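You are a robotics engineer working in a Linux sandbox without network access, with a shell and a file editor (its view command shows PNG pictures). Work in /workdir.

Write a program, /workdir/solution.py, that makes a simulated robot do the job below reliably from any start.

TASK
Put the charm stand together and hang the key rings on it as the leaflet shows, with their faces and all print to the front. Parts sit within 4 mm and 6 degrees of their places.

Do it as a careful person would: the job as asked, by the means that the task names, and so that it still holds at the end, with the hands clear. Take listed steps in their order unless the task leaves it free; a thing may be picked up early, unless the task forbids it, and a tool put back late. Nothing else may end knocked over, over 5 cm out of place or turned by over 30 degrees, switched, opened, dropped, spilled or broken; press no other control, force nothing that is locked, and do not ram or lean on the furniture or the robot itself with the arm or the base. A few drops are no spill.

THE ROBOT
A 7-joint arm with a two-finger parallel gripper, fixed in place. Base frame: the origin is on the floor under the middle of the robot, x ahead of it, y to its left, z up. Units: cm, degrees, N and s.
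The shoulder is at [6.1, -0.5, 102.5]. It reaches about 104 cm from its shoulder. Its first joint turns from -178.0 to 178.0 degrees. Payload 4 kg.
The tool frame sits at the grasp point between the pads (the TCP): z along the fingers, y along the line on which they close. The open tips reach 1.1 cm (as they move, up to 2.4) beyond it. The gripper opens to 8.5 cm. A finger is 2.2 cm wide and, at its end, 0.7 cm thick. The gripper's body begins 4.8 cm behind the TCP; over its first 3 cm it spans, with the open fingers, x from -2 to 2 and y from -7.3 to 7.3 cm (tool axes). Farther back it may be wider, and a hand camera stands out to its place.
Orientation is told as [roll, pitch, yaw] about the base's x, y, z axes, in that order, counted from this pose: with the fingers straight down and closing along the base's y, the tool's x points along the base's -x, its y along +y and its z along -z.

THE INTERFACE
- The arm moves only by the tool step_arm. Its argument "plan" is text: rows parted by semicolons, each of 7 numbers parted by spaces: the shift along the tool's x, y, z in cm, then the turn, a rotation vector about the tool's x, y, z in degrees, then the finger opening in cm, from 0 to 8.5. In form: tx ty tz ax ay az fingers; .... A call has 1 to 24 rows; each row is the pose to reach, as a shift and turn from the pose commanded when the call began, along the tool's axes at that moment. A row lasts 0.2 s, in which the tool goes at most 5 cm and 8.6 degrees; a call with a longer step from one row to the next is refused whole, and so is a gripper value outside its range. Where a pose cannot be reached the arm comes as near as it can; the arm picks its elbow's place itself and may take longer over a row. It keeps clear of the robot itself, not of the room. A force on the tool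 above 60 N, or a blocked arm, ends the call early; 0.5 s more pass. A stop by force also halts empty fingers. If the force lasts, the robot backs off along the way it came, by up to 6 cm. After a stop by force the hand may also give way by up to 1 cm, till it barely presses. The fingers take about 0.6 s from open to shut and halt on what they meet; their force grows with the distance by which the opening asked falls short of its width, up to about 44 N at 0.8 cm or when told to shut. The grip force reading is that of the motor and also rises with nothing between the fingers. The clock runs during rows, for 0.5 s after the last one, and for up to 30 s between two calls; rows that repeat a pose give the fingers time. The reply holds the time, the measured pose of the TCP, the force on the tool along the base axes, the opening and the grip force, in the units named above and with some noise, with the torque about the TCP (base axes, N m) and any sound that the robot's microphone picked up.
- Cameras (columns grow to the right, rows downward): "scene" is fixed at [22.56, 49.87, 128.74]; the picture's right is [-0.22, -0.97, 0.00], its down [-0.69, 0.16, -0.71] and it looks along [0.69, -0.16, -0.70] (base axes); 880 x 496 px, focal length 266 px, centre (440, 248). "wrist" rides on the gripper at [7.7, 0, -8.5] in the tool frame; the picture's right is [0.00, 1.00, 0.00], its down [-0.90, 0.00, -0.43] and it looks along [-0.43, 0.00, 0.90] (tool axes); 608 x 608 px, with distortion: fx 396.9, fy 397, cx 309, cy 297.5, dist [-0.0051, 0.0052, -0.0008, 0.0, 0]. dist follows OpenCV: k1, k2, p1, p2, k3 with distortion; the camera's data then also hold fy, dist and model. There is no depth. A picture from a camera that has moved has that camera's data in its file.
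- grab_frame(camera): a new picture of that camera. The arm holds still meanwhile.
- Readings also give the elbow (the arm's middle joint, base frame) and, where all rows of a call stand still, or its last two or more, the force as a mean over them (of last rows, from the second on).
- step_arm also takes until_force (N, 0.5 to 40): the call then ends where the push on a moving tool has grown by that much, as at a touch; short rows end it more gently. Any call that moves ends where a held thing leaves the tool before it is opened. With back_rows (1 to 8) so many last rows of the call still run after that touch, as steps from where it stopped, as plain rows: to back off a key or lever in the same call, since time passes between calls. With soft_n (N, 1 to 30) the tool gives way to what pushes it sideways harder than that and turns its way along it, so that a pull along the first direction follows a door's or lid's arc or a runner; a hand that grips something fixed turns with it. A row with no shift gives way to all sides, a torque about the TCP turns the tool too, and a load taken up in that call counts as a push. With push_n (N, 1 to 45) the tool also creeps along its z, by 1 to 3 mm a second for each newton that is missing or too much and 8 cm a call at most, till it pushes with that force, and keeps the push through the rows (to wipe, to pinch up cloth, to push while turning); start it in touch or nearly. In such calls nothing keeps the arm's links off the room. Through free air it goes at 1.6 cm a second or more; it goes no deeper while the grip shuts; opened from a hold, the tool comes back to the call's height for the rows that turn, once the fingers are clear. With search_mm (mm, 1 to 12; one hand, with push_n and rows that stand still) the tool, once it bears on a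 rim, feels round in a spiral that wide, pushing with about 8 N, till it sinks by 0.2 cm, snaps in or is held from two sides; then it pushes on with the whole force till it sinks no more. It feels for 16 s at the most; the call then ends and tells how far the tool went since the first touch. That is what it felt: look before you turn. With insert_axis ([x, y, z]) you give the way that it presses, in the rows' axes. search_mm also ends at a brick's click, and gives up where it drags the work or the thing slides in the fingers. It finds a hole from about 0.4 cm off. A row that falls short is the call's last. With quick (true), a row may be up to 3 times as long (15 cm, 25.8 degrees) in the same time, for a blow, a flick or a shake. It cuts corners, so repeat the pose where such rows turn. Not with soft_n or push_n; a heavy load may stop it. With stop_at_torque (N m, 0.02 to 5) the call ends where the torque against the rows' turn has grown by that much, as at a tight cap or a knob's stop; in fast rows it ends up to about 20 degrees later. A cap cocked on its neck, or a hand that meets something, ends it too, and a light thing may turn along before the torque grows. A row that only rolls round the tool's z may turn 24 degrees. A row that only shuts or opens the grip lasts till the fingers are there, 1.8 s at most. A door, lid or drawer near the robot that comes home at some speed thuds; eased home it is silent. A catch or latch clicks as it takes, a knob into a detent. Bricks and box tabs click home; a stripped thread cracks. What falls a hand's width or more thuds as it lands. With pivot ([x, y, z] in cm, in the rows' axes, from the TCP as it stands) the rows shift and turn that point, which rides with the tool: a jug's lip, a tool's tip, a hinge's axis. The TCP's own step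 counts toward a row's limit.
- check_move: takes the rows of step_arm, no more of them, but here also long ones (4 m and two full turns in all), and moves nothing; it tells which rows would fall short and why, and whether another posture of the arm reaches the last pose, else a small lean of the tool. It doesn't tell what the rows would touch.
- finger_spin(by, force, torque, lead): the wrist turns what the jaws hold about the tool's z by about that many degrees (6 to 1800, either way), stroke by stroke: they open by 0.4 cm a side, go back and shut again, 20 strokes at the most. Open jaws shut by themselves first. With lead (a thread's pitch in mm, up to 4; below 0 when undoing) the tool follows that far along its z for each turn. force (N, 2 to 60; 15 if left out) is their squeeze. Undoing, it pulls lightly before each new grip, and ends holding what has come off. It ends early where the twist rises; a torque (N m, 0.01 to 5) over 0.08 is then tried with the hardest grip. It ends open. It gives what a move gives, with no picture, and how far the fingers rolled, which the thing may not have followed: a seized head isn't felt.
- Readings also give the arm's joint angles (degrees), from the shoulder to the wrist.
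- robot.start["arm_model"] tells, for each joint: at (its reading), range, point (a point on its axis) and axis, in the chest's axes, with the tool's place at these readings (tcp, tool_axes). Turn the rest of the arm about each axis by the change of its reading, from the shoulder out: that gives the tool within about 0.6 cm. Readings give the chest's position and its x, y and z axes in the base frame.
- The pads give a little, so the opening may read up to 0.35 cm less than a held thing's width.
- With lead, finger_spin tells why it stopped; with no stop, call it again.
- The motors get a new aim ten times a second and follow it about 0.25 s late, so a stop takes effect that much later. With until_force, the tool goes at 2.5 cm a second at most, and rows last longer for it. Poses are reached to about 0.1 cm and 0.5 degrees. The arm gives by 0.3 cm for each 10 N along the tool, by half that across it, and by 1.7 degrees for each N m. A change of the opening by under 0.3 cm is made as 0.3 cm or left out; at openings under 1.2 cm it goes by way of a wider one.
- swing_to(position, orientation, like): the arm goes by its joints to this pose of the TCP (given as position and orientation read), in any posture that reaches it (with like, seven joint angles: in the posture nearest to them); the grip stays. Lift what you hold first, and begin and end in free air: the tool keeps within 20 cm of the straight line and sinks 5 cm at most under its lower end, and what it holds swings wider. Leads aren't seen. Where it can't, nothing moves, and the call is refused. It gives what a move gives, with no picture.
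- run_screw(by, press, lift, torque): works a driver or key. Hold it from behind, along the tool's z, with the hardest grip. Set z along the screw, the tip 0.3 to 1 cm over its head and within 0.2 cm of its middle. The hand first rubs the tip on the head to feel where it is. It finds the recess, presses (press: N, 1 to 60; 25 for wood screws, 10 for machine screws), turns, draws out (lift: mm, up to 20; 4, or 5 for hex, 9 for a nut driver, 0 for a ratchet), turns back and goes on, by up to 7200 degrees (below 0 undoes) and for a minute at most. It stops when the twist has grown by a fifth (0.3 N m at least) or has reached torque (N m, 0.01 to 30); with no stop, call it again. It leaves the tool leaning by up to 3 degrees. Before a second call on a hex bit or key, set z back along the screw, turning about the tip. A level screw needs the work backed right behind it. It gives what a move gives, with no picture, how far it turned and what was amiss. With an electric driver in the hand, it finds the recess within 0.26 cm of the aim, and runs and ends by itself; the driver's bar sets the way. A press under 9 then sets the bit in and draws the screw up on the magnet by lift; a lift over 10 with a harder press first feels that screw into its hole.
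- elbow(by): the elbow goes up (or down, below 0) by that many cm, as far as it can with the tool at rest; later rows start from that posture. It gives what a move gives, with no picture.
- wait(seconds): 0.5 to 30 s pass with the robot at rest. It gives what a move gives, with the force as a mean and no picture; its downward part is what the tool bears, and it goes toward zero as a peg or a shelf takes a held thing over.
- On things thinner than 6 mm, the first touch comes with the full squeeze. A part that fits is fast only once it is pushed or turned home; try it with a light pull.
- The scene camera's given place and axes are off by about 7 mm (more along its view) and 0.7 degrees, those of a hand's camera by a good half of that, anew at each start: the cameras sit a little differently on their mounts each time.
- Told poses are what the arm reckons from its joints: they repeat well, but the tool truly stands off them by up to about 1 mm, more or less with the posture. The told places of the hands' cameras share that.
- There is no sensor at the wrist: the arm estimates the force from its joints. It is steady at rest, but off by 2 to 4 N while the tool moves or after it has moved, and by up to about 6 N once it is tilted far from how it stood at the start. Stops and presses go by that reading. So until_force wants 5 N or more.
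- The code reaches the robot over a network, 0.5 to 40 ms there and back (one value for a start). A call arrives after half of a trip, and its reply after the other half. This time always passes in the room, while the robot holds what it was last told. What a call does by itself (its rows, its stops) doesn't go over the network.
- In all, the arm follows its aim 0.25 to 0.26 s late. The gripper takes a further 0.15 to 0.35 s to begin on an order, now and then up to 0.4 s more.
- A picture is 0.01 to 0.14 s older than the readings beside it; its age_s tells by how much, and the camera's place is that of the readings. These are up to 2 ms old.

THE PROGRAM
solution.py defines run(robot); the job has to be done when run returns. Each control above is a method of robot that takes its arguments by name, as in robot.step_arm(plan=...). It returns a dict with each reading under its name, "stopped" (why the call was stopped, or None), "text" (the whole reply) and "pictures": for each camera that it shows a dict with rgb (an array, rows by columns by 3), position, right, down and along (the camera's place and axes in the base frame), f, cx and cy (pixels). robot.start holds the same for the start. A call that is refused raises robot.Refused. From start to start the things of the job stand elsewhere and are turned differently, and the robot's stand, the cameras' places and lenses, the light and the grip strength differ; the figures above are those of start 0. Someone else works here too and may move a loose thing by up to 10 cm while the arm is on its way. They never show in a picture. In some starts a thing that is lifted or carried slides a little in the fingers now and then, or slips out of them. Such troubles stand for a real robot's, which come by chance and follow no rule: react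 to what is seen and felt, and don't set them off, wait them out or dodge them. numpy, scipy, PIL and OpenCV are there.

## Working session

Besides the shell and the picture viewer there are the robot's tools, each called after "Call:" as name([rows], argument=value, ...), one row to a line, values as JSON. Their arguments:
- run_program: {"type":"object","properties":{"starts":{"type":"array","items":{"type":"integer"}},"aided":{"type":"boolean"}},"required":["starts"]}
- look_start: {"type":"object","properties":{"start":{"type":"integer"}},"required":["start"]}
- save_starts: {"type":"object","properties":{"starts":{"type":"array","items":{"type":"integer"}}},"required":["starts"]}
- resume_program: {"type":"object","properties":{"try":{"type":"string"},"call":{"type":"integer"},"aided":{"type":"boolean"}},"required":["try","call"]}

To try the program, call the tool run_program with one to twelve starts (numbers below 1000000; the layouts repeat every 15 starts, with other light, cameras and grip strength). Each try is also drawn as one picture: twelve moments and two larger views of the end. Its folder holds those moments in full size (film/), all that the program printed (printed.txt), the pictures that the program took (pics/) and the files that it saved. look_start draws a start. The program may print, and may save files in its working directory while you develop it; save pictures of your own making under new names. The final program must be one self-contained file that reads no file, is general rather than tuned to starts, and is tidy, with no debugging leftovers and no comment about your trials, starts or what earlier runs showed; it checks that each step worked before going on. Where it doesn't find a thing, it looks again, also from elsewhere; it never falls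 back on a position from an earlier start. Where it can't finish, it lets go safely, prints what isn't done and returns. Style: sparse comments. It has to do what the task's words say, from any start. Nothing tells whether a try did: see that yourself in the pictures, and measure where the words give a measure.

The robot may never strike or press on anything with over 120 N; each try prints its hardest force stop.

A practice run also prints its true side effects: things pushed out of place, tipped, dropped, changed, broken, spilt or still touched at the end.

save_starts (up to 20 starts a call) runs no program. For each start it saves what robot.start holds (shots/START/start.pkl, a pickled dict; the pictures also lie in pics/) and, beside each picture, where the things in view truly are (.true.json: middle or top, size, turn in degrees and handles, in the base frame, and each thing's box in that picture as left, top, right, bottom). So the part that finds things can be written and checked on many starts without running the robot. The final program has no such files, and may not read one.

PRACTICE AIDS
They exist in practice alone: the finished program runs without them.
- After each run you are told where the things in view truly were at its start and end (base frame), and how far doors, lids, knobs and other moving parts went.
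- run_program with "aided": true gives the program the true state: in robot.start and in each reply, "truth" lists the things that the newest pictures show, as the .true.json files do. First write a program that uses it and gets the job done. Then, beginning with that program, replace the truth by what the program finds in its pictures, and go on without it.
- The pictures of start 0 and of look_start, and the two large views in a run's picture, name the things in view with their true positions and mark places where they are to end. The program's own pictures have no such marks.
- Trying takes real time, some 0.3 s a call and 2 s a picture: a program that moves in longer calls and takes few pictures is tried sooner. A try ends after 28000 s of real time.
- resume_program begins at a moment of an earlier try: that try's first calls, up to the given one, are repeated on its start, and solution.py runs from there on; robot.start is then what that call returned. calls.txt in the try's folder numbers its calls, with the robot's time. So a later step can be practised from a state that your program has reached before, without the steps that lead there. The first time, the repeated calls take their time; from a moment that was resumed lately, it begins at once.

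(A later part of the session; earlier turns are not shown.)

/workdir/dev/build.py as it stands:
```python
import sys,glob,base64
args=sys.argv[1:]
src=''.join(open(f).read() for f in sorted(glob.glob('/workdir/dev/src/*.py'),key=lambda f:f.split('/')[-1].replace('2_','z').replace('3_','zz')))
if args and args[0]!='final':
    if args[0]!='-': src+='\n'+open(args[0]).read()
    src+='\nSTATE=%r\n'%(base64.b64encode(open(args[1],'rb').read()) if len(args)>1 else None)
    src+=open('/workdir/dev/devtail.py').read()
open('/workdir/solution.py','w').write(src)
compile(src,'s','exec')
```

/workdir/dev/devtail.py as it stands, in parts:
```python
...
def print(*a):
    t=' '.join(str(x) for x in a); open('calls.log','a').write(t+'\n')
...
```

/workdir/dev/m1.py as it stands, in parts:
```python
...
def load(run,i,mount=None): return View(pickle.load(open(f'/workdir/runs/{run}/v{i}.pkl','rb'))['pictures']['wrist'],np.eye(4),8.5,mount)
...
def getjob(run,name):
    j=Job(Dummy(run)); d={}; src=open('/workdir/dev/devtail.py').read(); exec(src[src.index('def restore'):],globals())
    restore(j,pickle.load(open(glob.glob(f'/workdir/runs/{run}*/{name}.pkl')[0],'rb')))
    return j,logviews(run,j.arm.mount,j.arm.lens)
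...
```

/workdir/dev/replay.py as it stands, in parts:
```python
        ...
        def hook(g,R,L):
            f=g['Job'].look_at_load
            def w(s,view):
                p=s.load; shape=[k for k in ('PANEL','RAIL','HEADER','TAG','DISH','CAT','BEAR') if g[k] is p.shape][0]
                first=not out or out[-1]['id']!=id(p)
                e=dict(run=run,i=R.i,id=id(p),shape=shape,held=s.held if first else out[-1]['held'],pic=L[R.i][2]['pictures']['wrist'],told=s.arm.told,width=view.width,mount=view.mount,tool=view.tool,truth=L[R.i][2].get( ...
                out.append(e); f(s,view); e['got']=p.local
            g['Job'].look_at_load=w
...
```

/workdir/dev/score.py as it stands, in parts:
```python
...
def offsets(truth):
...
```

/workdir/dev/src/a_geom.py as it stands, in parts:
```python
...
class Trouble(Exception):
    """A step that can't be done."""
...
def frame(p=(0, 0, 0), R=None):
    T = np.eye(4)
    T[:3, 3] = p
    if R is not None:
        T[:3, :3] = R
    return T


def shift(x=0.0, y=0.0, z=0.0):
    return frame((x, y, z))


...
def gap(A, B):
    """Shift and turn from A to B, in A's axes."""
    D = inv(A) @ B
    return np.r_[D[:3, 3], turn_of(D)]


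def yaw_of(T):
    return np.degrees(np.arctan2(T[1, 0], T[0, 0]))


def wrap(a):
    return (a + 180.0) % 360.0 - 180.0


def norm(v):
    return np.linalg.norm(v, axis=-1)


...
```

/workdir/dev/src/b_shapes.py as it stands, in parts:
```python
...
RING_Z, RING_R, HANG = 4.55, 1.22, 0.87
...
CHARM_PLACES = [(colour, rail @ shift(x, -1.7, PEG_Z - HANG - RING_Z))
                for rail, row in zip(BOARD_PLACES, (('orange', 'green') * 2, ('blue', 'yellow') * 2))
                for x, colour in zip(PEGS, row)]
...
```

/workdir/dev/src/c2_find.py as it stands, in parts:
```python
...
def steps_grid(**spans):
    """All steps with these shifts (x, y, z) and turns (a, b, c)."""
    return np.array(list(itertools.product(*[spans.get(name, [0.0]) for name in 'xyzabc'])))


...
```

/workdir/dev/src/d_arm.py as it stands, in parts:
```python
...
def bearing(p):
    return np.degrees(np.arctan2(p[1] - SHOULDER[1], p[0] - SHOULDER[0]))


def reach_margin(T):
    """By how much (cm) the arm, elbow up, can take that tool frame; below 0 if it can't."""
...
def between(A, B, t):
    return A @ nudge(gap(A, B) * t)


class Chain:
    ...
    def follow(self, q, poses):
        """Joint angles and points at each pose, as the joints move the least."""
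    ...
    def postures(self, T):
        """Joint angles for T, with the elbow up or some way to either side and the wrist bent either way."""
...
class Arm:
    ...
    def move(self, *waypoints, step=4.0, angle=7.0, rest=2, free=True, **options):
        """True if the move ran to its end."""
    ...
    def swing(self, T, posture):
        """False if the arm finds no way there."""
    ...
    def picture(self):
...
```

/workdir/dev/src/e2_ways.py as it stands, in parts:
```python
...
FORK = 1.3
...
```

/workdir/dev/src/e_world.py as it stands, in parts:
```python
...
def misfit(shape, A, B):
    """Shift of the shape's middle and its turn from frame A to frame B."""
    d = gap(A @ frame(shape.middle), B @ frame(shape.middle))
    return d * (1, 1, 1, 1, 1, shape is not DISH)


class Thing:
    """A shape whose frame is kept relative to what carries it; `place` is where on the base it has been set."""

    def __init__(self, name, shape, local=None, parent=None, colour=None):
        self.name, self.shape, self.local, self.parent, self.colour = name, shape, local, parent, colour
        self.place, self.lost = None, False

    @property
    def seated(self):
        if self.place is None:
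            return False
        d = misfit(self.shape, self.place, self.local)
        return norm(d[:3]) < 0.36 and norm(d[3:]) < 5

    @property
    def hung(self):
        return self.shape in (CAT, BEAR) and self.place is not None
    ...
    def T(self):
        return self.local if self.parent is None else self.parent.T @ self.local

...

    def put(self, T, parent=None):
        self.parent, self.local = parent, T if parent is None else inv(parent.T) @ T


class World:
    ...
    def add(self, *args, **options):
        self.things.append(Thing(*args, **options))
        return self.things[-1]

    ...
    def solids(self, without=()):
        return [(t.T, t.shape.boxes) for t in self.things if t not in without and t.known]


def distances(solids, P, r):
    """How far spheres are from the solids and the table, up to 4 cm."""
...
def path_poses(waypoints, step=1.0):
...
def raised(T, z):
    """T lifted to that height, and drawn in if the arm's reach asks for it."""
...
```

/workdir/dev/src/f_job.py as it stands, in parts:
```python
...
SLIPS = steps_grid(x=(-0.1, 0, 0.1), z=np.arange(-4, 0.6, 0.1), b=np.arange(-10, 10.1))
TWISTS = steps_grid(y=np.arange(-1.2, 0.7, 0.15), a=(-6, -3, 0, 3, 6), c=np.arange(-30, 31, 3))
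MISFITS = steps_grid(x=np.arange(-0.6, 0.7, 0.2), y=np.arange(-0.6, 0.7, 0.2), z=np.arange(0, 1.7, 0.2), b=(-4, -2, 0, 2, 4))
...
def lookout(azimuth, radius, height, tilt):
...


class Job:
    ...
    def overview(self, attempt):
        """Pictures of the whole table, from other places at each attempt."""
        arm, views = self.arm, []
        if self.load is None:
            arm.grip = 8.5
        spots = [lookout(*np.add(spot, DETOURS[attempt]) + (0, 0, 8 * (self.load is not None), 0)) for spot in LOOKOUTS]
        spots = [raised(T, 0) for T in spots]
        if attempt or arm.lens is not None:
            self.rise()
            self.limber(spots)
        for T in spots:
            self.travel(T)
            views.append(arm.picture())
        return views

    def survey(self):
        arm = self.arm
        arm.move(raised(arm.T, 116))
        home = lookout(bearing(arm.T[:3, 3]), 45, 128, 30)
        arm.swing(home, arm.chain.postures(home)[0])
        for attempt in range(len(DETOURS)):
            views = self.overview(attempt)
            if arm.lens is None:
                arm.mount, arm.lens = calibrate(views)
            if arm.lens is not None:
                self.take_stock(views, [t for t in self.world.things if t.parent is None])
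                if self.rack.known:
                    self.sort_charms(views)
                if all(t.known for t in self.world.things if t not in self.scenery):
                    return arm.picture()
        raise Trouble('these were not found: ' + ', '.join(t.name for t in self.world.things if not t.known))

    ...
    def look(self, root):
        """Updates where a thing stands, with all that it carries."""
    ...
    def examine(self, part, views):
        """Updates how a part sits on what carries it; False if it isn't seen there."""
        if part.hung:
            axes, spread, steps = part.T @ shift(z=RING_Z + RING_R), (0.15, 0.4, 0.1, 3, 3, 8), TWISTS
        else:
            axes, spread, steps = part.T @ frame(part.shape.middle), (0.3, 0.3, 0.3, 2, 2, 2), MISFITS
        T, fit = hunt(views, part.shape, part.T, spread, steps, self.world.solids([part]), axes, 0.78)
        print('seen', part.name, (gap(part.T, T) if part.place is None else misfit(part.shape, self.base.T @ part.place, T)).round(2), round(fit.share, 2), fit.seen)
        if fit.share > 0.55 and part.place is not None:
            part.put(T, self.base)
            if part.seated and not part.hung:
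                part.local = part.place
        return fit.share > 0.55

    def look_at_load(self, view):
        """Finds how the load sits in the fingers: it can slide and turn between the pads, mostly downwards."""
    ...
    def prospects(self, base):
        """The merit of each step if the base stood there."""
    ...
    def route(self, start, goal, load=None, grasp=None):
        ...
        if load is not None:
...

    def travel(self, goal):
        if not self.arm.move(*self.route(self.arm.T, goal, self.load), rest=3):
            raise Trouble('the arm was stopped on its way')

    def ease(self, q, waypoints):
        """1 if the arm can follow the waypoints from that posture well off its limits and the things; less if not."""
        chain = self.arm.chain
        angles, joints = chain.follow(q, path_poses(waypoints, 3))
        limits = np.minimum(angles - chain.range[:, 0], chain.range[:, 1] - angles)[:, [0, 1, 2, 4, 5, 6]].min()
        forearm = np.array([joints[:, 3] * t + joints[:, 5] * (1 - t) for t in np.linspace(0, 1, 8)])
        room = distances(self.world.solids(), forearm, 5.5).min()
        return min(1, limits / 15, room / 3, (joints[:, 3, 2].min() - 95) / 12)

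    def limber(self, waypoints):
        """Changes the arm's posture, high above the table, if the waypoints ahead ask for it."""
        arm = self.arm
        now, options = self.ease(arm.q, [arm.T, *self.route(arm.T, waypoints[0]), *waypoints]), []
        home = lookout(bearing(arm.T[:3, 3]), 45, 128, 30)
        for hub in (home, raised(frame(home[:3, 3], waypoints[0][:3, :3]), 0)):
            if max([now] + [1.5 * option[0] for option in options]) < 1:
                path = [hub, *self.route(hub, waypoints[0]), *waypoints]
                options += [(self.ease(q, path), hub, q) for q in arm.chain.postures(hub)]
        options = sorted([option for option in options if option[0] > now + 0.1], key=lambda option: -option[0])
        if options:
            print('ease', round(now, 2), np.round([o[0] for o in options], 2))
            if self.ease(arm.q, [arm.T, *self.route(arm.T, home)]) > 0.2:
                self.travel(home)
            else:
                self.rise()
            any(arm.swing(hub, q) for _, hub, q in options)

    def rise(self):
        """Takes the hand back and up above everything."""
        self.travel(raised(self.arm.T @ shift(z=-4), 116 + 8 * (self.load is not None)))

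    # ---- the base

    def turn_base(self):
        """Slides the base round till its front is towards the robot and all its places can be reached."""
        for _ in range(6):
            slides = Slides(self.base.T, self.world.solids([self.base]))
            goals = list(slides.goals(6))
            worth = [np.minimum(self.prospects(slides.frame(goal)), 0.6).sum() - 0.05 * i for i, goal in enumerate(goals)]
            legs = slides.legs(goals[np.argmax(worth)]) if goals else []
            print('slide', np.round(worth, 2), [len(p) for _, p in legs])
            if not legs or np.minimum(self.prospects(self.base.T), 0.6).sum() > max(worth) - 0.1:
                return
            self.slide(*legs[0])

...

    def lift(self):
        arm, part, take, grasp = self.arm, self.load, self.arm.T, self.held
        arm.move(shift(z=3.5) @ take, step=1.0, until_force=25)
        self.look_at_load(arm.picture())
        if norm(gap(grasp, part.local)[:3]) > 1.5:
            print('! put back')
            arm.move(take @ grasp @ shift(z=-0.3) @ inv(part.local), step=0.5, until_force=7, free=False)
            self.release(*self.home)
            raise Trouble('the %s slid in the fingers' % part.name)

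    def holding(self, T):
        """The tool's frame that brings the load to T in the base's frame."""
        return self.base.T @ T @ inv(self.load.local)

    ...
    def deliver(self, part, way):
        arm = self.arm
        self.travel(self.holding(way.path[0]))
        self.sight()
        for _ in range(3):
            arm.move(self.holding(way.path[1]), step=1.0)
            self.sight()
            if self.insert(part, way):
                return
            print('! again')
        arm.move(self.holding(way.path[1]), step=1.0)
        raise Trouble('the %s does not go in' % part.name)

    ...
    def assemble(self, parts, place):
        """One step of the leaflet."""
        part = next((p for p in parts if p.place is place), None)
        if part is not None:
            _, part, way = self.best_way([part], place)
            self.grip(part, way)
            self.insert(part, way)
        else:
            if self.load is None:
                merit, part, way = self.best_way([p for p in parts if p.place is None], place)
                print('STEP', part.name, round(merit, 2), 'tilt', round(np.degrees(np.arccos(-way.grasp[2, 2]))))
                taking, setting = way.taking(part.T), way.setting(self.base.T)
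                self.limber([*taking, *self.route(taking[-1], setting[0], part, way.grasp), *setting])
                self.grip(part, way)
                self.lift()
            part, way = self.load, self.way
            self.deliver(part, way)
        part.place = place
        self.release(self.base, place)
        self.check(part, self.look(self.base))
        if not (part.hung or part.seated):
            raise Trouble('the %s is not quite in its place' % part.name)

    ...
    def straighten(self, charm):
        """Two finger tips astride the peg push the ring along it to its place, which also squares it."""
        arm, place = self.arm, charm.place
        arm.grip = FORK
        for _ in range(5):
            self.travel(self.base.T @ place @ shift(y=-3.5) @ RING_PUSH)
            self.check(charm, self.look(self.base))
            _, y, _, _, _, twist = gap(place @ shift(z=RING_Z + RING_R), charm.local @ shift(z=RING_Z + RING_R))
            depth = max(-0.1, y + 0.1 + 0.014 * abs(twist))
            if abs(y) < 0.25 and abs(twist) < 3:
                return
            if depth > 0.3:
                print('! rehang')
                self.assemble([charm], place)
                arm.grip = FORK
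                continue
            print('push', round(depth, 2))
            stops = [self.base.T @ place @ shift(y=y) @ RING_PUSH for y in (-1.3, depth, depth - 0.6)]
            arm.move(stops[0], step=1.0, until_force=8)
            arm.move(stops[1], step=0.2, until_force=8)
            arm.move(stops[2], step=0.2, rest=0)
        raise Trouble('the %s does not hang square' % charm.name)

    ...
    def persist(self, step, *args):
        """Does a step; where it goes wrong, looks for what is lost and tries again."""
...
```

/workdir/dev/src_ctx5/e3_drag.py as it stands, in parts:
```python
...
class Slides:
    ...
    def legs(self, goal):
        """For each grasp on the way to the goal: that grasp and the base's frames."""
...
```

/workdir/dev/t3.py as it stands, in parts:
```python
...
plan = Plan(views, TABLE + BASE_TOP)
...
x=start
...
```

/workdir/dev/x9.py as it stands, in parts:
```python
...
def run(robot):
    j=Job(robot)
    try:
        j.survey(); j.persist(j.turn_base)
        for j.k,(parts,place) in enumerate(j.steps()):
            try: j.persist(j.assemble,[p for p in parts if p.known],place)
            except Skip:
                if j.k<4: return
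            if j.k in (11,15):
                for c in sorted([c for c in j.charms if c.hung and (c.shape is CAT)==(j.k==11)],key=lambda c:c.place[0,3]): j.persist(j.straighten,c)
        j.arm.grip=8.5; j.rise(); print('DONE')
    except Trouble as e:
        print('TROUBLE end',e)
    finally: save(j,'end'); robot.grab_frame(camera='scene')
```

```bash
cd /workdir; python3 dev/ends.py 026 | cut -c1-230
```

```text
== 026_start131 16 steps 13 pushes False t=766
   rail3: 4 offs off [ 0. -0.04 1.6 0.01 0.08 -0.15]
   pink5: load [-0.16 -0.02 0.44 -0. -0.38 0. ] 0.79 122 5.13 SLID
   green9: load [ 0.1 0.01 0.3 -0.01 1.15 -0. ] 0.93 307 3.85 SLID
   green11: seen orange key ring [-0.1 -0.43 -0. 0.49 -0.41 -2.86] 0.46 305
   yellow15: load [-0.02 -0. -0.1 0.04 2.58 -0. ] 0.93 303 4.05 SLID
   yellow15:  #370 step_ t=729 p=[59.08, 38.06, 95.95] w=1.28 F=[-1, -1, 1] q=  TROUBLE the blue key ring does not hang square
   yellow15: seen blue key ring [-0.14 0.17 -1.04 6.44 2.13 1.36] 0.43 305
   yellow15: seen blue key ring [-0.12 0.18 -1.08 7.92 0.93 7.32] 0.34 321
   yellow15: seen blue key ring [-0.12 0.18 -1.08 7.92 0.93 7.32] 0.34 321 TROUBLE the blue key ring is not in its place
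   yellow15:   #392 step_ t=766 p=[29.87, 22.18, 116.4] w=8.47 F=[-2, 0, 2] q=[-82, -52, -24, 112, -61, 117, 82] out of reach, approached as far as the arm can: row 8 (row 8: the arm would meet the robot's body; short by 0.5 cm an
   yellow15:  #392 step_ t=766 p=[29.87, 22.18, 116.4] w=8.47 F=[-2, 0, 2] q=[-82, -52, -24, 112, -61, 117, 82] out of reach, approached as far as the arm can: row 8 (row 8: the arm would meet the robot's body; short by 0.5 cm and
== 026_start132 16 steps 13 pushes False t=786
   rail3: 4 offs off [-0.01 0.01 1.63 -0.07 -0.09 -0.08]
   yellow15:  #358 step_ t=714 p=[54.9, 41.54, 95.78] w=1.27 F=[-3, 4, 1] q=  TROUBLE the blue key ring does not hang square
   yellow15: seen blue key ring [-0.15 0.2 -1.21 6.75 1.46 -1.64] 0.37 300
   yellow15: seen blue key ring [-0.19 0.18 -1.21 7.47 1.59 -1.18] 0.3 322
   yellow15: seen blue key ring [-0.19 0.18 -1.21 7.47 1.59 -1.18] 0.3 322 TROUBLE the blue key ring is not in its place
   yellow15: found blue key ring None TROUBLE end the blue key ring is not found
== 026_start133 16 steps 9 pushes True t=751
   : look base [ 0.28 0.26 -0. -0. 0. 0.32] 0.06 163
   : look base [ 0.28 0.26 -0. -0. 0. 0.32] 0.06 163 TROUBLE the base is not where it was
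   : look base [-0.45 1.04 -0.19 0.03 0.01 -4.72] 0.79 175
   rail3: 4 offs off [ 0.04 0.01 1.55 0.15 -0.09 -0.03]
   green9: load [ 0.01 0. -0.24 -0.04 2.86 -0.04] 0.93 307 3.76 SLID
   yellow15: load [-0.02 -0. -0.37 0.01 -0.07 -0.03] 0.89 250 4.05 SLID
   yellow15: seen blue key ring [-0.14 -0.36 -0.04 2.4 1.92 6.71] 0.54 306
== 026_start134 0 steps 0 pushes False t=78
   : look base [-0.16 -0. 0. 0. -0. 0.04] 0.01 121
   : look base [-0.16 -0. 0. 0. -0. 0.04] 0.01 121 TROUBLE the base is not where it was
   :   #20 step_ t=78 p=[51.24, 25.94, 117.83] w=8.52 F=[0, 0, -1] q= out of reach, approached as far as the arm can: row 2 (row 2: joint 6 at its end (1 is at the shoulder); short by 1.4 cm and 0.0 degrees)
   :  #20 step_ t=78 p=[51.24, 25.94, 117.83] w=8.52 F=[0, 0, -1] q= out of reach, approached as far as the arm can: row 2 (row 2: joint 6 at its end (1 is at the shoulder); short by 1.4 cm and 0.0 degrees) TROUBLE end the arm was
== 026_start135 16 steps 10 pushes True t=640
   yellow15: seen yellow key ring [-0.08 -0.67 -0.02 -1.3 1.35 1.03] 0.37 283
== 026_start136 16 steps 11 pushes True t=687
   header4:   #100 step_ until_force=25 t=236 p=[21.89, 46.12, 85.53] w=0.00 F=[0, -1, -1] q= stopped in row 7: the held thing left the tool; the commanded pose is now the measured one
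   header4:  #100 step_ until_force=25 t=236 p=[21.89, 46.12, 85.53] w=0.00 F=[0, -1, -1] q= stopped in row 7: the held thing left the tool; the commanded pose is now the measured one TROUBLE the load slipped out of the fingers
   header4:  ! DROP header [22.4 46.8 78.1]
   header4:   #109 step_ t=261 p=[13.82, 37.56, 101.03] w=8.51 F=[1, 0, 0] q=[110, -2, 7, 133, 60, 37, -95] out of reach, approached as far as the arm can: row 6 (row 6: the arm would meet the robot's body; short by 1.2 cm and 1.0
   header4:  ! spot
   orange8: load [-0. -0.01 -0.31 0.01 1.59 0.07] 0.94 253 3.74 SLID
   blue12: load [ 0.04 0. -0.13 -0.03 4.52 0.04] 0.97 303 4.03 SLID
   yellow15: load [-0.01 -0.01 -0.09 0. -3.38 0.05] 0.97 246 4.03 SLID
== 026_start137 16 steps 15 pushes True t=709
   : look base [-0.15 -1.25 -0. 0. -0. 0.5 ] 0.14 148
   : look base [-0.15 -1.25 -0. 0. -0. 0.5 ] 0.14 148 TROUBLE the base is not where it was
== 026_start138 13 steps 4 pushes False t=658
   side0: seen side panel [-0.01 0.22 -0.3 -0.08 0.11 0.04] 0.92 187
   side0: seen side panel [-0.01 0.22 -0.3 -0.08 0.11 0.04] 0.92 187 TROUBLE the side panel is not quite in its place
   side0: seen side panel [-0. 0.21 -0.3 0.23 0.01 0.01] 0.94 183
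   side0: seen side panel [-0. 0.21 -0.3 0.23 0.01 0.01] 0.94 183 TROUBLE the side panel is not quite in its place
   side1: seen side panel [-0. 0.22 -0.27 0.17 -0. -0.09] 0.93 187
   blue12:   #281 step_ t=654 p=[45.18, 23.32, 101.26] w=4.04 F=[2, 1, -1] q=[175, -33, 95, 135, -82, -81, 48] out of reach, approached as far as the arm can: row 11 (row 11: joint 1 at its end (1 is at the shoulder); short by 0.9
   blue12:  #281 step_ t=654 p=[45.18, 23.32, 101.26] w=4.04 F=[2, 1, -1] q=[175, -33, 95, 135, -82, -81, 48] out of reach, approached as far as the arm can: row 11 (row 11: joint 1 at its end (1 is at the shoulder); short by 0.9 
   blue12:   #282 step_ t=655 p=[45.17, 23.33, 101.24] w=4.04 F=[2, 1, -1] q=[175, -33, 95, 135, -82, -81, 48] out of reach, approached as far as the arm can: row 1 (row 1: joint 1 at its end (1 is at the shoulder); short by 1.1 c
   blue12:  #282 step_ t=655 p=[45.17, 23.33, 101.24] w=4.04 F=[2, 1, -1] q=[175, -33, 95, 135, -82, -81, 48] out of reach, approached as far as the arm can: row 1 (row 1: joint 1 at its end (1 is at the shoulder); short by 1.1 cm
   blue12:   #283 step_ t=656 p=[45.17, 23.33, 101.25] w=4.04 F=[2, 1, -1] q=[175, -33, 95, 135, -82, -81, 48] out of reach, approached as far as the arm can: row 1 (row 1: joint 1 at its end (1 is at the shoulder); short by 1.1 c
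   blue12:  #283 step_ t=656 p=[45.17, 23.33, 101.25] w=4.04 F=[2, 1, -1] q=[175, -33, 95, 135, -82, -81, 48] out of reach, approached as far as the arm can: row 1 (row 1: joint 1 at its end (1 is at the shoulder); short by 1.1 cm
   blue12:   #284 step_ t=656 p=[45.17, 23.33, 101.24] w=4.04 F=[2, 1, -1] q=[175, -33, 95, 135, -82, -81, 48] out of reach, approached as far as the arm can: row 1 (row 1: joint 1 at its end (1 is at the shoulder); short by 1.1 c
   blue12:  #284 step_ t=656 p=[45.17, 23.33, 101.24] w=4.04 F=[2, 1, -1] q=[175, -33, 95, 135, -82, -81, 48] out of reach, approached as far as the arm can: row 1 (row 1: joint 1 at its end (1 is at the shoulder); short by 1.1 cm
   blue12:   #285 step_ t=657 p=[45.17, 23.33, 101.25] w=4.04 F=[2, 1, -1] q=[175, -33, 95, 135, -82, -81, 48] out of reach, approached as far as the arm can: row 1 (row 1: joint 1 at its end (1 is at the shoulder); short by 1.1 c
   blue12:  #285 step_ t=657 p=[45.17, 23.33, 101.25] w=4.04 F=[2, 1, -1] q=[175, -33, 95, 135, -82, -81, 48] out of reach, approached as far as the arm can: row 1 (row 1: joint 1 at its end (1 is at the shoulder); short by 1.1 cm
   blue12:   #286 step_ t=658 p=[45.17, 23.33, 101.25] w=4.04 F=[2, 1, -1] q=[175, -33, 95, 135, -82, -81, 48] out of reach, approached as far as the arm can: row 1 (row 1: joint 1 at its end (1 is at the shoulder); short by 1.1 c
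   blue12:  #286 step_ t=658 p=[45.17, 23.33, 101.25] w=4.04 F=[2, 1, -1] q=[175, -33, 95, 135, -82, -81, 48] out of reach, approached as far as the arm can: row 1 (row 1: joint 1 at its end (1 is at the shoulder); short by 1.1 cm
   blue12: TROUBLE the arm was stopped on its way TROUBLE end the arm was stopped on its way
== 026_start139 16 steps 11 pushes True t=658
   green6: load [ 0.05 -0. -0.02 -0. 4.2 0. ] 0.99 122 5.19 SLID
   price7: load [-0.05 0. -0.31 -0.01 -0.03 -0.04] 0.99 123 4.99 SLID
== 026_start140 4 steps 0 pushes False t=227
   side1: load [ 0.03 -0.01 -1.75 -0.1 1.01 -0.06] 0.93 202 0.87 SLID
   side1:  ! put back
   side1:  #52 step_ t=147 p=[85.36, 11.2, 88.52] w=1.83 F=[1, 0, -2] q=  TROUBLE the side panel slid in the fingers
   side2: look panel holder [ 0.88 0.3 -0.11 -0.03 0.04 -6.59] 0.85 423
   rail3:   #77 step_ t=193 p=[34.47, 45.98, 93.07] w=0.00 F=[0, 1, 0] q=[79, 32, 30, 89, -18, 53, 1] stopped in row 5: the held thing left the tool; the commanded pose is now the measured one
   rail3:  #77 step_ t=193 p=[34.47, 45.98, 93.07] w=0.00 F=[0, 1, 0] q=[79, 32, 30, 89, -18, 53, 1] stopped in row 5: the held thing left the tool; the commanded pose is now the measured one TROUBLE the load slipped out of the fi
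   rail3:  ! DROP rail [34.7 46.2 88.8]
== 026_start141 16 steps 11 pushes True t=684
   rail2: seen rail [ 0.11 0.01 0.32 0.21 -1. 0.06] 1.0 200
   rail3: 4 offs off [-0.02 0.01 1.59 0.21 0.03 -0.1 ]
   green9: load [-0.11 -0.01 0.06 -0.01 4.19 -0. ] 0.91 293 3.8 SLID
   blue12: load [ 0.05 -0. -0.12 -0.02 3.35 -0. ] 0.95 303 4.03 SLID
== 026_start142 16 steps 18 pushes True t=734
   green11: seen orange key ring [-0.1 -0.35 -0.01 3.4 1.07 -7.49] 0.53 307
```

```bash
cd /workdir; cat dev/slips.py; grep -h "^seen blue\|^push\|TROUBLE\|^!" runs/026_start132/calls.log | tail -32 | head -24; echo; grep -v "^  #" runs/026_start138/calls.log | sed -n 12,32p;  grep  "^  #" runs/026_start138/calls.log | sed -n 7,24p | cut -c1-200
```

```text
# true in-hand slips per carry: python3 dev/slips.py 020
exec(open('/workdir/dev/m1.py').read())
for d in sorted(glob.glob(f'/workdir/runs/{sys.argv[1]}*'),key=lambda s:int(s.split('start')[1])):
    L=pickle.load(open(d+'/log.pkl','rb')); cur=None; out=[]; n=0
    for i,(nm,k,r) in enumerate(L):
        if nm!='step_arm' or not r.get('truth'): continue
        shut=float(k['plan'].split()[-1])<.1; T=tool_frame(r)
        if not shut: cur=None; continue
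        if cur is None:
            n+=1; t=min(r['truth'],key=lambda t:norm(np.array(t['centre'])[:2]-T[:2,3])+.1*abs(t['centre'][2]-T[2,3])); cur=[t['name'],carry(inv(T),t['centre']),i,r['time'],T]
            if norm(np.array(t['centre'])[:2]-T[:2,3])>4 and 'panel' not in t['name']: cur[0]='none'
            continue
        c=[t for t in r['truth'] if t['name']==cur[0]]
        if 'left the tool' in r['text']: out.append(f'#{i} grip{n} {cur[0]} LEFT dt={r["time"]-cur[3]:.1f} dz={T[2,3]-cur[4][2,3]:.1f} dxy={norm(T[:2,3]-cur[4][:2,3]):.1f} '+str([(t['centre'],t['tilt']) for t in c]))
        if not c: continue
        t=min(c,key=lambda t:norm(carry(T,cur[1])-t['centre'])); e=t['centre']-carry(T,cur[1])
        if norm(e)>.3 and norm(e)<5.5 and 'base' not in cur[0]: out.append(f'#{i} grip{n} {cur[0]} {e.round(1)} tilt {t["tilt"]} dt={r["time"]-cur[3]:.1f} dz={T[2,3]-cur[4][2,3]:.1f} {"uf" if "until_force" in k else ""}'); cur[1]=carry(inv(T),t['centre'])
    print(d.split('/')[-1]); print(''.join('   '+o+'\n' for o in out[:8]),end='')
push -0.1
push -0.1
push -0.1
push -0.1
push -0.1
push -0.1
push -0.1
seen blue key ring [ 0.02 -0.37 -0.04  0.24 -1.31  0.28] 0.79 303
seen blue key ring [-0.06 -0.8  -0.01  0.    1.53 -0.86] 0.82 272
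seen blue key ring [-0.14 -0.37 -0.07  0.23  1.88 -1.36] 0.84 291
push -0.1
seen blue key ring [-0.12 -0.17 -0.11  2.97  2.04 -2.8 ] 0.83 303
push -0.1
seen blue key ring [-0.17 -0.16 -0.12  3.27  2.93 -2.64] 0.8 303
push -0.1
seen blue key ring [-0.14 -0.16 -0.14  3.48  2.47 -2.09] 0.8 303
push -0.1
seen blue key ring [-0.15 -0.04 -0.19  4.51  2.02 -2.8 ] 0.8 305
push -0.1
TROUBLE the blue key ring does not hang square
seen blue key ring [-0.14  0.1  -0.4   6.72  1.83 -2.73] 0.76 312
push -0.1
seen blue key ring [-0.15  0.2  -1.21  6.75  1.46 -1.64] 0.37 300
seen blue key ring [-0.19  0.18 -1.21  7.47  1.59 -1.18] 0.3 322

slide [6.85 6.8  6.75 6.7  6.65 6.6 ] [23, 28]
look base [-0.07 -0.06 -0.    0.06 -0.01  0.05] 0.95 211
look base [ 0.01  0.01  0.01  0.05 -0.01 -0.01] 0.94 141
slid True
look base [-0.08  0.15 -0.1   0.05  0.03 -0.15] 0.95 212
slide [6.85 6.8  6.75 6.7  6.65 6.6 ] [28]
STEP side panel 1.05 tilt 50
look panel holder [ 0.08  0.05 -0.03 -0.13 -0.    0.07] 0.9 558
held [-0.04 -0.01  0.01 -0.02 -0.31 -0.07] 0.88
load [ 0.02 -0.   -0.03 -0.06  0.08  0.04] 0.96 132 0.88
look base [ 0.05 -0.11  0.04  0.01  0.03 -0.16] 0.92 101
load [ 0.02  0.01 -0.03  0.05 -0.09  0.08] 0.95 132 0.88
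look base [-0.01 -0.01 -0.   -0.   -0.   -0.04] 0.99 69
load [ 0.03  0.01 -0.02  0.05 -0.18  0.05] 0.93 133 0.88
off free [-0.02  0.08 -0.05  0.11  0.11 -0.03]
look base [ 0.02  0.1  -0.04  0.06 -0.03 -0.17] 0.97 348
seen side panel [-0.01  0.22 -0.3  -0.08  0.11  0.04] 0.92 187
TROUBLE the side panel is not quite in its place
look base [-0.02 -0.02  0.02 -0.01  0.02 -0.02] 0.96 337
held [-0.03 -0.02  0.01 -0.16  0.05 -0.1 ] 0.88
off free [-0.04  0.21 -0.28  0.13  0.41  0.06]
  #11 step_ t=26 p=[48.9, 0.01, 110.81] w=8.52 F=[0, 0, -1] q= 
  #14 step_ t=70 p=[43.98, 33.38, 83.11] w=2.48 F=[0, 1, -1] q=[19, 39, -28, 100, 22, 36, 13] 
  #16 step_ t=72 p=[43.72, 33.48, 79.51] w=2.48 F=[0, 2, 0] q= 
  #18 step_ t=73 p=[43.76, 33.5, 79.26] w=2.48 F=[1, 2, 0] q= 
  #19 step_ until_force=10 t=75 p=[43.74, 33.53, 78.28] w=2.48 F=[0, 1, 3] q= 
  #20 step_ t=77 p=[43.86, 33.5, 78.29] w=1.85 F=[2, 0, 4] q= 
  #22 step_ t=82 p=[46.22, 27.67, 78.31] w=1.85 F=[-2, 2, 2] q=[1, 55, -47, 93, 36, 50, 72] 
  #23 step_ t=84 p=[50.05, 26.05, 78.29] w=1.85 F=[-4, 0, 6] q= 
  #24 step_ t=86 p=[50.06, 26.04, 78.3] w=2.20 F=[-1, 1, 1] q= 
  #25 step_ t=88 p=[50.19, 26.1, 83.24] w=2.20 F=[0, 2, 0] q= 
  #27 step_ t=108 p=[69.85, 10.51, 87.26] w=2.89 F=[0, 0, 1] q=[-38, 58, -53, 98, 4, 8, 57] 
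  #29 step_ until_force=12 t=111 p=[73.66, 14.39, 82.72] w=2.92 F=[2, 1, 2] q= 
  #30 step_ t=113 p=[73.66, 14.4, 82.73] w=0.88 F=[1, 1, 2] q= 
  #31 step_ until_force=25 t=116 p=[73.62, 14.47, 86.25] w=0.88 F=[1, 1, 1] q= 
  #33 step_ t=121 p=[57.77, 49.71, 88.79] w=0.88 F=[1, 0, -2] q=[62, 71, -3, 31, -126, -87, 74] 
  #35 step_ t=124 p=[60.22, 47.95, 86.29] w=0.88 F=[1, 1, 0] q= 
  #37 step_ until_force=8 t=125 p=[60.67, 47.62, 85.79] w=0.88 F=[2, 1, -1] q= 
  #38 step_ until_force=7 t=127 p=[60.69, 47.59, 85.0] w=0.88 F=[2, 0, -1] q= 
```

```bash
cd /workdir; grep "^ease\|swing\|STEP blue\|q=\[" runs/026_start138/calls.log | tail -12 | cut -c1-170; echo; grep -A14 "TROUBLE the blue key ring is not in" runs/026_start131/calls.log | cut -c1-170; echo; sed -n '/TROUBLE the base/,$p' runs/026_start134/calls.log | cut -c1-170; python3 dev/slips.py 026 | cut -c1-150
```

```text
  #245 step_ t=587 p=[52.31, 48.75, 87.07] w=1.23 F=[2, 1, 1] q=[80, 73, 36, 45, 24, 77, -106] 
STEP blue key ring 1.14 tilt 56
ease -4.21 [ 1.    0.64  0.36  0.35  0.35 -0.33 -1.85 -3.14]
  #273 step_ t=632 p=[36.61, 29.44, 116.92] w=1.23 F=[0, 2, 2] q=[107, -13, 49, 98, 18, 60, -16] 
  #274 swing t=633 p=[36.7, 29.45, 116.83] w=1.23 F=[1, 3, 2] q=[89, -9, 38, 98, 10, 59, -9] 
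  #275 step_ t=639 p=[51.41, 5.94, 83.57] w=5.04 F=[1, 2, 3] q=[145, -46, 167, 142, 51, -53, 14] 
  #281 step_ t=654 p=[45.18, 23.32, 101.26] w=4.04 F=[2, 1, -1] q=[175, -33, 95, 135, -82, -81, 48] out of reach, approached as far as the arm can: row 11 (row 11: joint 
  #282 step_ t=655 p=[45.17, 23.33, 101.24] w=4.04 F=[2, 1, -1] q=[175, -33, 95, 135, -82, -81, 48] out of reach, approached as far as the arm can: row 1 (row 1: joint 1 
  #283 step_ t=656 p=[45.17, 23.33, 101.25] w=4.04 F=[2, 1, -1] q=[175, -33, 95, 135, -82, -81, 48] out of reach, approached as far as the arm can: row 1 (row 1: joint 1 
  #284 step_ t=656 p=[45.17, 23.33, 101.24] w=4.04 F=[2, 1, -1] q=[175, -33, 95, 135, -82, -81, 48] out of reach, approached as far as the arm can: row 1 (row 1: joint 1 
  #285 step_ t=657 p=[45.17, 23.33, 101.25] w=4.04 F=[2, 1, -1] q=[175, -33, 95, 135, -82, -81, 48] out of reach, approached as far as the arm can: row 1 (row 1: joint 1 
  #286 step_ t=658 p=[45.17, 23.33, 101.25] w=4.04 F=[2, 1, -1] q=[175, -33, 95, 135, -82, -81, 48] out of reach, approached as far as the arm can: row 1 (row 1: joint 1 

TROUBLE the blue key ring is not in its place
  #380 step_ t=745 p=[58.64, 17.01, 115.97] w=8.47 F=[-1, 1, 0] q= 
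  #381 step_ t=749 p=[29.19, 33.11, 112.67] w=8.47 F=[-2, 1, 0] q=[-81, 13, -142, 111, 14, 44, -11] 
  #383 step_ t=751 p=[34.25, 16.18, 111.1] w=8.47 F=[-2, 1, 1] q= 
  #385 step_ t=754 p=[57.95, 29.88, 114.49] w=8.47 F=[-2, 0, 1] q=[-110, -18, -121, 88, -35, 43, 30] 
  #387 step_ t=757 p=[67.36, 8.58, 114.58] w=8.47 F=[-2, 0, 3] q=[-133, -22, -118, 85, -41, 46, 32] 
  #389 step_ t=760 p=[48.92, -0.01, 110.76] w=8.47 F=[-2, -1, 2] q= 
found blue key ring None
  #391 step_ t=763 p=[46.81, 0.03, 115.99] w=8.47 F=[-2, -1, 3] q= 
  #392 step_ t=766 p=[29.87, 22.18, 116.4] w=8.47 F=[-2, 0, 2] q=[-82, -52, -24, 112, -61, 117, 82] out of reach, approached as far as the arm can: row 8 (row 8: the arm 
TROUBLE end the arm was stopped on its way
SAVED end at call 392

TROUBLE the base is not where it was
  #19 step_ t=77 p=[52.85, 26.98, 116.01] w=8.52 F=[1, 0, -1] q=[23, 41, -9, 25, -2, 117, 119] 
ease -0.04 [1.   1.   1.   1.   1.   1.   1.   1.   0.47]
  #20 step_ t=78 p=[51.24, 25.94, 117.83] w=8.52 F=[0, 0, -1] q= out of reach, approached as far as the arm can: row 2 (row 2: joint 6 at its end (1 is at the shoulder); 
TROUBLE end the arm was stopped on its way
SAVED end at call 20
026_start131
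026_start132
026_start133
026_start134
026_start135
026_start136
   #85 grip5 peg rail [-0.   0.  -0.3] tilt 1 dt=6.8 dz=27.1 
   #100 grip6 header sign LEFT dt=2.1 dz=3.6 dxy=0.0 [([22.5, 46.8, 78.4], 0)]
   #100 grip6 header sign [ 0.  -0.  -3.6] tilt 0 dt=2.1 dz=3.6 uf
026_start137
026_start138
   #105 grip7 peg rail [-0.1  0.  -0.4] tilt 0 dt=8.2 dz=24.3 
026_start139
   #87 grip5 peg rail [-0.1  0.1 -0.2] tilt 0 dt=8.0 dz=27.1 
   #151 grip9 price tag [ 0.1 -0.1 -0.3] tilt 0 dt=8.4 dz=3.6 
026_start140
   #48 grip3 stepped side panel [ 0.1 -0.1 -1.8] tilt 3 dt=2.5 dz=3.5 uf
   #77 grip5 peg rail LEFT dt=5.2 dz=14.6 dxy=2.5 [([40.5, 43.8, 76.1], 0), ([35.5, 46.3, 75.7], 55)]
026_start141
   #110 grip6 header sign [ 0.  -0.1 -0.4] tilt 0 dt=7.0 dz=26.8 
026_start142
```

```bash
cd /workdir
python3 - <<'E'
p='dev/src/f_job.py'; s=open(p).read()
a=s.index("    def travel(self, goal):"); b=s.index("    # ---- the base")
s=s[:a]+'''    def ease(self, q, waypoints):
        """1 if the arm can follow the waypoints from that posture well off its limits and the things; less if not."""
        chain = self.arm.chain
        poses = path_poses(waypoints, 3)
        angles, joints = (a[len(poses) > 3:] for a in chain.follow(q, poses))
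        limits = np.minimum(angles - chain.range[:, 0], chain.range[:, 1] - angles)[:, [0, 1, 2, 4, 5, 6]].min()
        forearm = np.array([joints[:, 3] * t + joints[:, 5] * (1 - t) for t in np.linspace(0, 1, 8)])
        room = distances(self.world.solids(), forearm, 5.5).min()
        return min(1, limits / 15, room / 3, (joints[:, 3, 2].min() - 95) / 12)

    def perch(self):
        return lookout(bearing(self.arm.T[:3, 3]), 54, 126 + 8 * (self.load is not None), 36)

    def rise(self):
        """Takes the hand up above everything, by the way that is easiest on the joints."""
        arm, perch = self.arm, self.perch()
        goals = [raised(between(arm.T, perch, t), perch[2, 3] - 4) for t in (0.7, 0.4, 0.1)]
        routes = [[arm.T, *self.route(arm.T, T, self.load)] for T in [perch, *goals] if reach_margin(T) > 0]
        arm.move(*max(routes, key=lambda waypoints: min(0.5, self.ease(arm.q, waypoints)))[1:], rest=3)
        if arm.T[2, 3] < perch[2, 3] - 8:
            raise Trouble('the arm was stopped on its way up')

    def limber(self, waypoints, enough=1.0):
        """Changes the arm's posture, high above the table, if the waypoints ahead ask for it."""
        arm, perch, options = self.arm, self.perch(), []
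        now = self.ease(arm.q, [arm.T, *self.route(arm.T, waypoints[0], self.load), *waypoints])
        for hub in (perch, raised(frame(perch[:3, 3], waypoints[0][:3, :3]), 0)):
            if max([now] + [1.5 * option[0] for option in options]) < enough and reach_margin(hub) > 0:
                path = [hub, *self.route(hub, waypoints[0], self.load), *waypoints]
                options += [(self.ease(q, path), hub, q) for q in arm.chain.postures(hub)]
        options = sorted([option for option in options if option[0] > now + 0.1], key=lambda option: -option[0])
        if options:
            print('ease', round(now, 2), np.round([o[0] for o in options], 2))
            self.rise()
            any(arm.swing(hub, q) for _, hub, q in options)

    def travel(self, goal, *then):
        self.limber([goal, *then], 0.15)
        if not self.arm.move(*self.route(self.arm.T, goal, self.load), rest=3):
            raise Trouble('the arm was stopped on its way')

'''+s[b:]
s=s.replace("""        arm.move(raised(arm.T, 116))
        home = lookout(bearing(arm.T[:3, 3]), 45, 128, 30)
        arm.swing(home, arm.chain.postures(home)[0])
""","""        arm.move(raised(arm.T, 116))
        arm.swing(self.perch(), arm.chain.postures(self.perch())[0])
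""")
s=s.replace("""        if attempt or arm.lens is not None:
            self.rise()
            self.limber(spots)
""","""        if arm.lens is not None:
            self.rise()
""")
s=s.replace("""            if not legs or np.minimum(self.prospects(self.base.T), 0.6).sum() > max(worth) - 0.1:
                return
""","""            if not legs or (abs(wrap(yaw_of(self.base.T) - yaw_of(legs[-1][1][-1]))) < 25
                            and np.minimum(self.prospects(self.base.T), 0.6).sum() > max(worth) - 0.1):
                return
""")
a=s.index("    def lift(self):"); b=s.index("    def holding(self")
s=s[:a]+'''    def lift(self):
        arm, part = self.arm, self.load
        goal = part.T[2, 3] + 3.5
        for _ in range(3):
            if goal - part.T[2, 3] > 0.5:
                arm.move(shift(z=goal - part.T[2, 3]) @ arm.T, step=1.0, until_force=25)
                self.look_at_load(arm.picture())

'''+s[b:]
s=s.replace("        self.travel(self.holding(way.path[0]))\n","        self.travel(*map(self.holding, way.path))\n")
s=s.replace("""            axes, spread, steps = part.T @ shift(z=RING_Z + RING_R), (0.15, 0.4, 0.1, 3, 3, 8), TWISTS""","""            part.local = part.place @ shift(y=-0.3)
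            axes, spread, steps = part.T @ shift(z=RING_Z + RING_R), (0.08, 0.4, 0.02, 0.4, 2, 8), TWISTS""")
s=s.replace("TWISTS = steps_grid(y=np.arange(-1.2, 0.7, 0.15), a=(-6, -3, 0, 3, 6), c=np.arange(-30, 31, 3))","TWISTS = steps_grid(y=np.arange(-0.9, 1.0, 0.1), b=(-2.5, 0, 2.5), c=np.arange(-30, 31, 3))")
s=s.replace("""            _, y, _, _, _, twist = gap(place @ shift(z=RING_Z + RING_R), charm.local @ shift(z=RING_Z + RING_R))
""","""            _, y, _, _, _, twist = misfit(charm.shape, place, charm.local)
""")
s=s.replace("""            if part.seated and not part.hung:
""","""            if part.seated() and not part.hung:
""")
s=s.replace("""        part = next((p for p in parts if p.place is place), None)
        if part is not None:
""","""        part = next((p for p in parts if p.place is place), None)
        again = part is not None
        if again:
""")
s=s.replace("if not (part.hung or part.seated):","if not (part.hung or part.seated(0.7 if again else 0.4)):")
open(p,'w').write(s)
p='dev/src/e_world.py'; s=open(p).read()
a=s.index("    @property\n    def seated"); b=s.index("    @property\n    def hung")
s=s[:a]+s[b:]
s=s.replace("""    def put(self""","""    def seated(self, slack=0.4):
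        d = misfit(self.shape, self.place, self.local)
        return max(norm(d[:2]), d[2], norm(d[3:]) / 13) < slack

    def put(self""")
open(p,'w').write(s)
E
cd dev; cat > t42.py <<'E'
from m1 import *
# examine hung charms offline against truth
for run in sys.argv[1:]:
    j,V=getjob(run,'end'); L=open(glob.glob(f'/workdir/runs/{run}*/calls.log')[0]).read().split('\n')
    n=0; todo=[]
    for l in L:
        if l.startswith('  #'): n=int(l.split()[0][1:])
        if l.startswith('seen') and 'key' in l: todo.append((n+1,l))
    for c in j.charms:
        if c.place is None: c.place=[p for col,p in CHARM_PLACES if not any(x.place is p for x in j.charms)][0]; c.parent=j.base; c.local=c.place
    exec(open('/workdir/dev/score.py').read().split("if __name__")[0].split('\n',2)[2])
    for n,l in todo[-14:]:
        if n not in V: continue
        v=V[n]; j.arm.picture=lambda: v
        c=min(j.charms,key=lambda c:norm(c.T[:3,3]+Z*4-v.tool[:3,3]-v.tool[:3,2]*4))
        import io,contextlib
        with contextlib.redirect_stdout(io.StringIO()): j.look(j.base)
        k=[i for i,(_,p) in enumerate(CHARM_PLACES) if p is c.place][0]
        e=offsets(v.truth)[8+k][1]
        print(n,'true',None if e is None else e.round(2),end=' '); j.examine(c,[v])
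E
python3 t42.py 026_start132 026_start142
```

```text
268 true [ 0.13 -0.02 -0.05 -0.14  2.  ] seen green key ring [ 0.08 -0.18 -0.    0.35 -1.72  0.41] 0.88 308
273 true [ 0.13 -0.02 -0.05  0.86  2.  ] seen green key ring [ 0.08 -0.13 -0.    0.32 -1.93  1.69] 0.86 308
288 true [ 0.11 -0.31  0.05 -0.14  2.  ] seen blue key ring [ 0.01 -0.39 -0.    0.15 -1.36  0.11] 0.78 303
303 true [-0.04 -0.35  0.05 -0.14  3.  ] seen yellow key ring [-0.09 -0.46  0.    0.24  1.6  -0.7 ] 0.85 291
318 true [-0.09 -0.78 -0.05 -1.14  2.  ] seen blue key ring [-0.09 -0.82  0.    0.09  1.48 -0.92] 0.82 274
333 true [-9.92 -0.43 -0.05 -2.14  2.  ] seen yellow key ring [-0.03 -0.85 -0.   -0.1   1.32 -2.15] 0.83 273
335 true [-0.09 -0.36 -0.05 -1.14  2.  ] seen blue key ring [-0.14 -0.42 -0.    0.27  1.86 -1.4 ] 0.85 291
340 true [-0.04 -0.14 -0.05 -3.14  2.  ] seen blue key ring [-0.13 -0.22 -0.01  0.5   1.74 -2.69] 0.85 302
345 true [-0.04 -0.14 -0.05 -3.14  2.  ] seen blue key ring [-0.18 -0.21 -0.    0.46  2.61 -2.72] 0.85 299
350 true [-0.04 -0.14 -0.05 -2.14  2.  ] seen blue key ring [-0.14 -0.22 -0.    0.41  1.95 -2.29] 0.85 303
355 true [-0.06 -0.05 -0.05 -3.14  2.  ] seen blue key ring [-0.15 -0.14 -0.01  0.46  1.94 -2.41] 0.82 303
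360 true [-0.06 -0.05 -0.05 -3.14  2.  ] seen blue key ring [-0.14 -0.15 -0.01  0.53  1.81 -2.63] 0.84 303
365 true [-0.06 -0.05 -0.05 -3.14  2.  ] seen blue key ring [-0.15 -0.14 -0.01  0.49  1.74 -2.78] 0.81 301
367 true [ 0.05 -0.04 -0.05 -1.14  1.  ] seen green key ring [ 0.02 -0.17  0.    0.08 -0.6  -0.16] 0.85 318
324 true [-0.   -0.33 -0.05  0.11  3.  ] seen blue key ring [-0.03 -0.37 -0.    0.6   2.06  0.06] 0.91 290
339 true [-10.05  -0.36  -0.05  -3.89   2.  ] seen yellow key ring [-0.01 -0.48 -0.    0.28 -0.22 -0.29] 0.94 291
341 true [ 0.12 -0.44 -0.05 -2.89  2.  ] seen blue key ring [ 0.03 -0.51 -0.    0.43 -1.71 -1.88] 0.87 294
346 true [ 0.05 -0.15 -0.05 -4.89  2.  ] seen blue key ring [ 0.02 -0.26 -0.01  0.44 -1.73 -4.19] 0.86 311
351 true [ 0.03 -0.05 -0.05 -2.89  1.  ] seen blue key ring [-0.09 -0.21 -0.    0.25  0.73 -2.33] 0.9 303
353 true [-0.05 -0.36 -0.05 -3.89  2.  ] seen yellow key ring [-0.11 -0.45 -0.    0.5   1.99 -3.22] 0.86 294
358 true [-0.1  -0.17 -0.05 -3.89  2.  ] seen yellow key ring [-0.1  -0.27 -0.    0.77  1.83 -3.94] 0.87 303
363 true [-0.05  0.05 -0.05 -0.89  1.  ] seen yellow key ring [-0.05 -0.08 -0.01  0.85  0.67 -0.6 ] 0.87 293
368 true [ 0.05  0.07 -0.05 -0.89  1.  ] seen yellow key ring [-0.05 -0.01 -0.01  1.15 -0.05 -1.26] 0.87 291
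370 true [-0.   -0.33 -0.05  1.11  2.  ] seen blue key ring [-0.06 -0.41 -0.01  0.54  1.45  0.91] 0.89 295
375 true [-0.08 -0.04 -0.05  0.11  2.  ] seen blue key ring [-0.08 -0.12 -0.01  0.61  2.09 -0.14] 0.88 292
380 true [-0.08 -0.04 -0.05 -1.89  2.  ] seen blue key ring [-0.07 -0.09 -0.    0.6   2.16 -1.12] 0.88 291
382 true [-9.95  0.07 -0.05 -0.89  1.  ] seen yellow key ring [-0.02 -0.51 -0.01  0.55  0.09  0.08] 0.91 291
387 true [-9.95  0.07 -0.05 -0.89  1.  ] seen yellow key ring [-0.06 -0.19 -0.01  0.76  1.49 -3.06] 0.86 302
```

```bash
cd /workdir; python3 - <<'E'
p='dev/src/f_job.py'; s=open(p).read()
s=s.replace("""        arm, place = self.arm, charm.place
        arm.grip = FORK
        for _ in range(5):
            self.travel""","""        arm, place, depth = self.arm, charm.place, -0.08
        for _ in range(7):
            arm.grip = FORK
            self.travel""")
s=s.replace("""            depth = max(-0.1, y + 0.1 + 0.014 * abs(twist))
            if abs(y) < 0.25 and abs(twist) < 3:
                return
            if depth > 0.3:
                print('! rehang')
                self.assemble([charm], place)
                arm.grip = FORK
                continue
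""","""            if abs(y + 0.05) < 0.23 and abs(twist) < 3.3:
                return
            depth = max(depth + 0.08, y + 0.15)
            if depth > 0.35:
                print('! rehang')
                self.assemble([charm], place)
                depth = -0.08
                continue
""")
open(p,'w').write(s)
E
cat > dev/inject.py <<'E'
# DEV: drops the load once for chosen carries, a few rows after the lift
def inject(j,which,rows=(5,24),seed=0):
    rng=np.random.default_rng(seed+int(abs(j.base.T[0,3]*10))); real=LOG._r.step_arm; st=dict(load=None,left=None,done=set())
    class R:
        def __getattr__(s,n): return getattr(LOG,n)
        def step_arm(s,plan,**o):
            if j.load is not st['load']:
                st['load']=j.load; st['left']=None
                if j.load is not None and j.k not in st['done'] and which(j.k): st['done'].add(j.k); st['left']=int(rng.integers(*rows))
            R_=plan.split('; ')
            if st['left'] is not None:
                if st['left']<len(R_):
                    k=min(st['left'],19); st['left']=None; w='%.2f'%min(8.5,j.arm.span+1.0)
                    R_=R_[:k]+[' '.join(r.split()[:6]+[w]) for r in (R_[k:]+R_[-1:]*4)[:4]]
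                    LOG.step_arm(plan='; '.join(R_)); print('! INJECT',j.load.name)
                    return LOG.step_arm(plan='0 0 0 0 0 0 0')
                st['left']-=len(R_)
            return LOG.step_arm(plan=plan,**o)
    j.arm.robot=R()
E
python3 - <<'E'
s=open('/workdir/dev/x9.py').read()
s=open('/workdir/dev/inject.py').read()+s.replace("j.persist(j.turn_base)\n","j.persist(j.turn_base); inject(j,lambda k:k>=5,(5,30))\n")
open('/workdir/dev/x9s.py','w').write(s)
E
python3 dev/build.py dev/x9s.py
```

```text
(no output)
```

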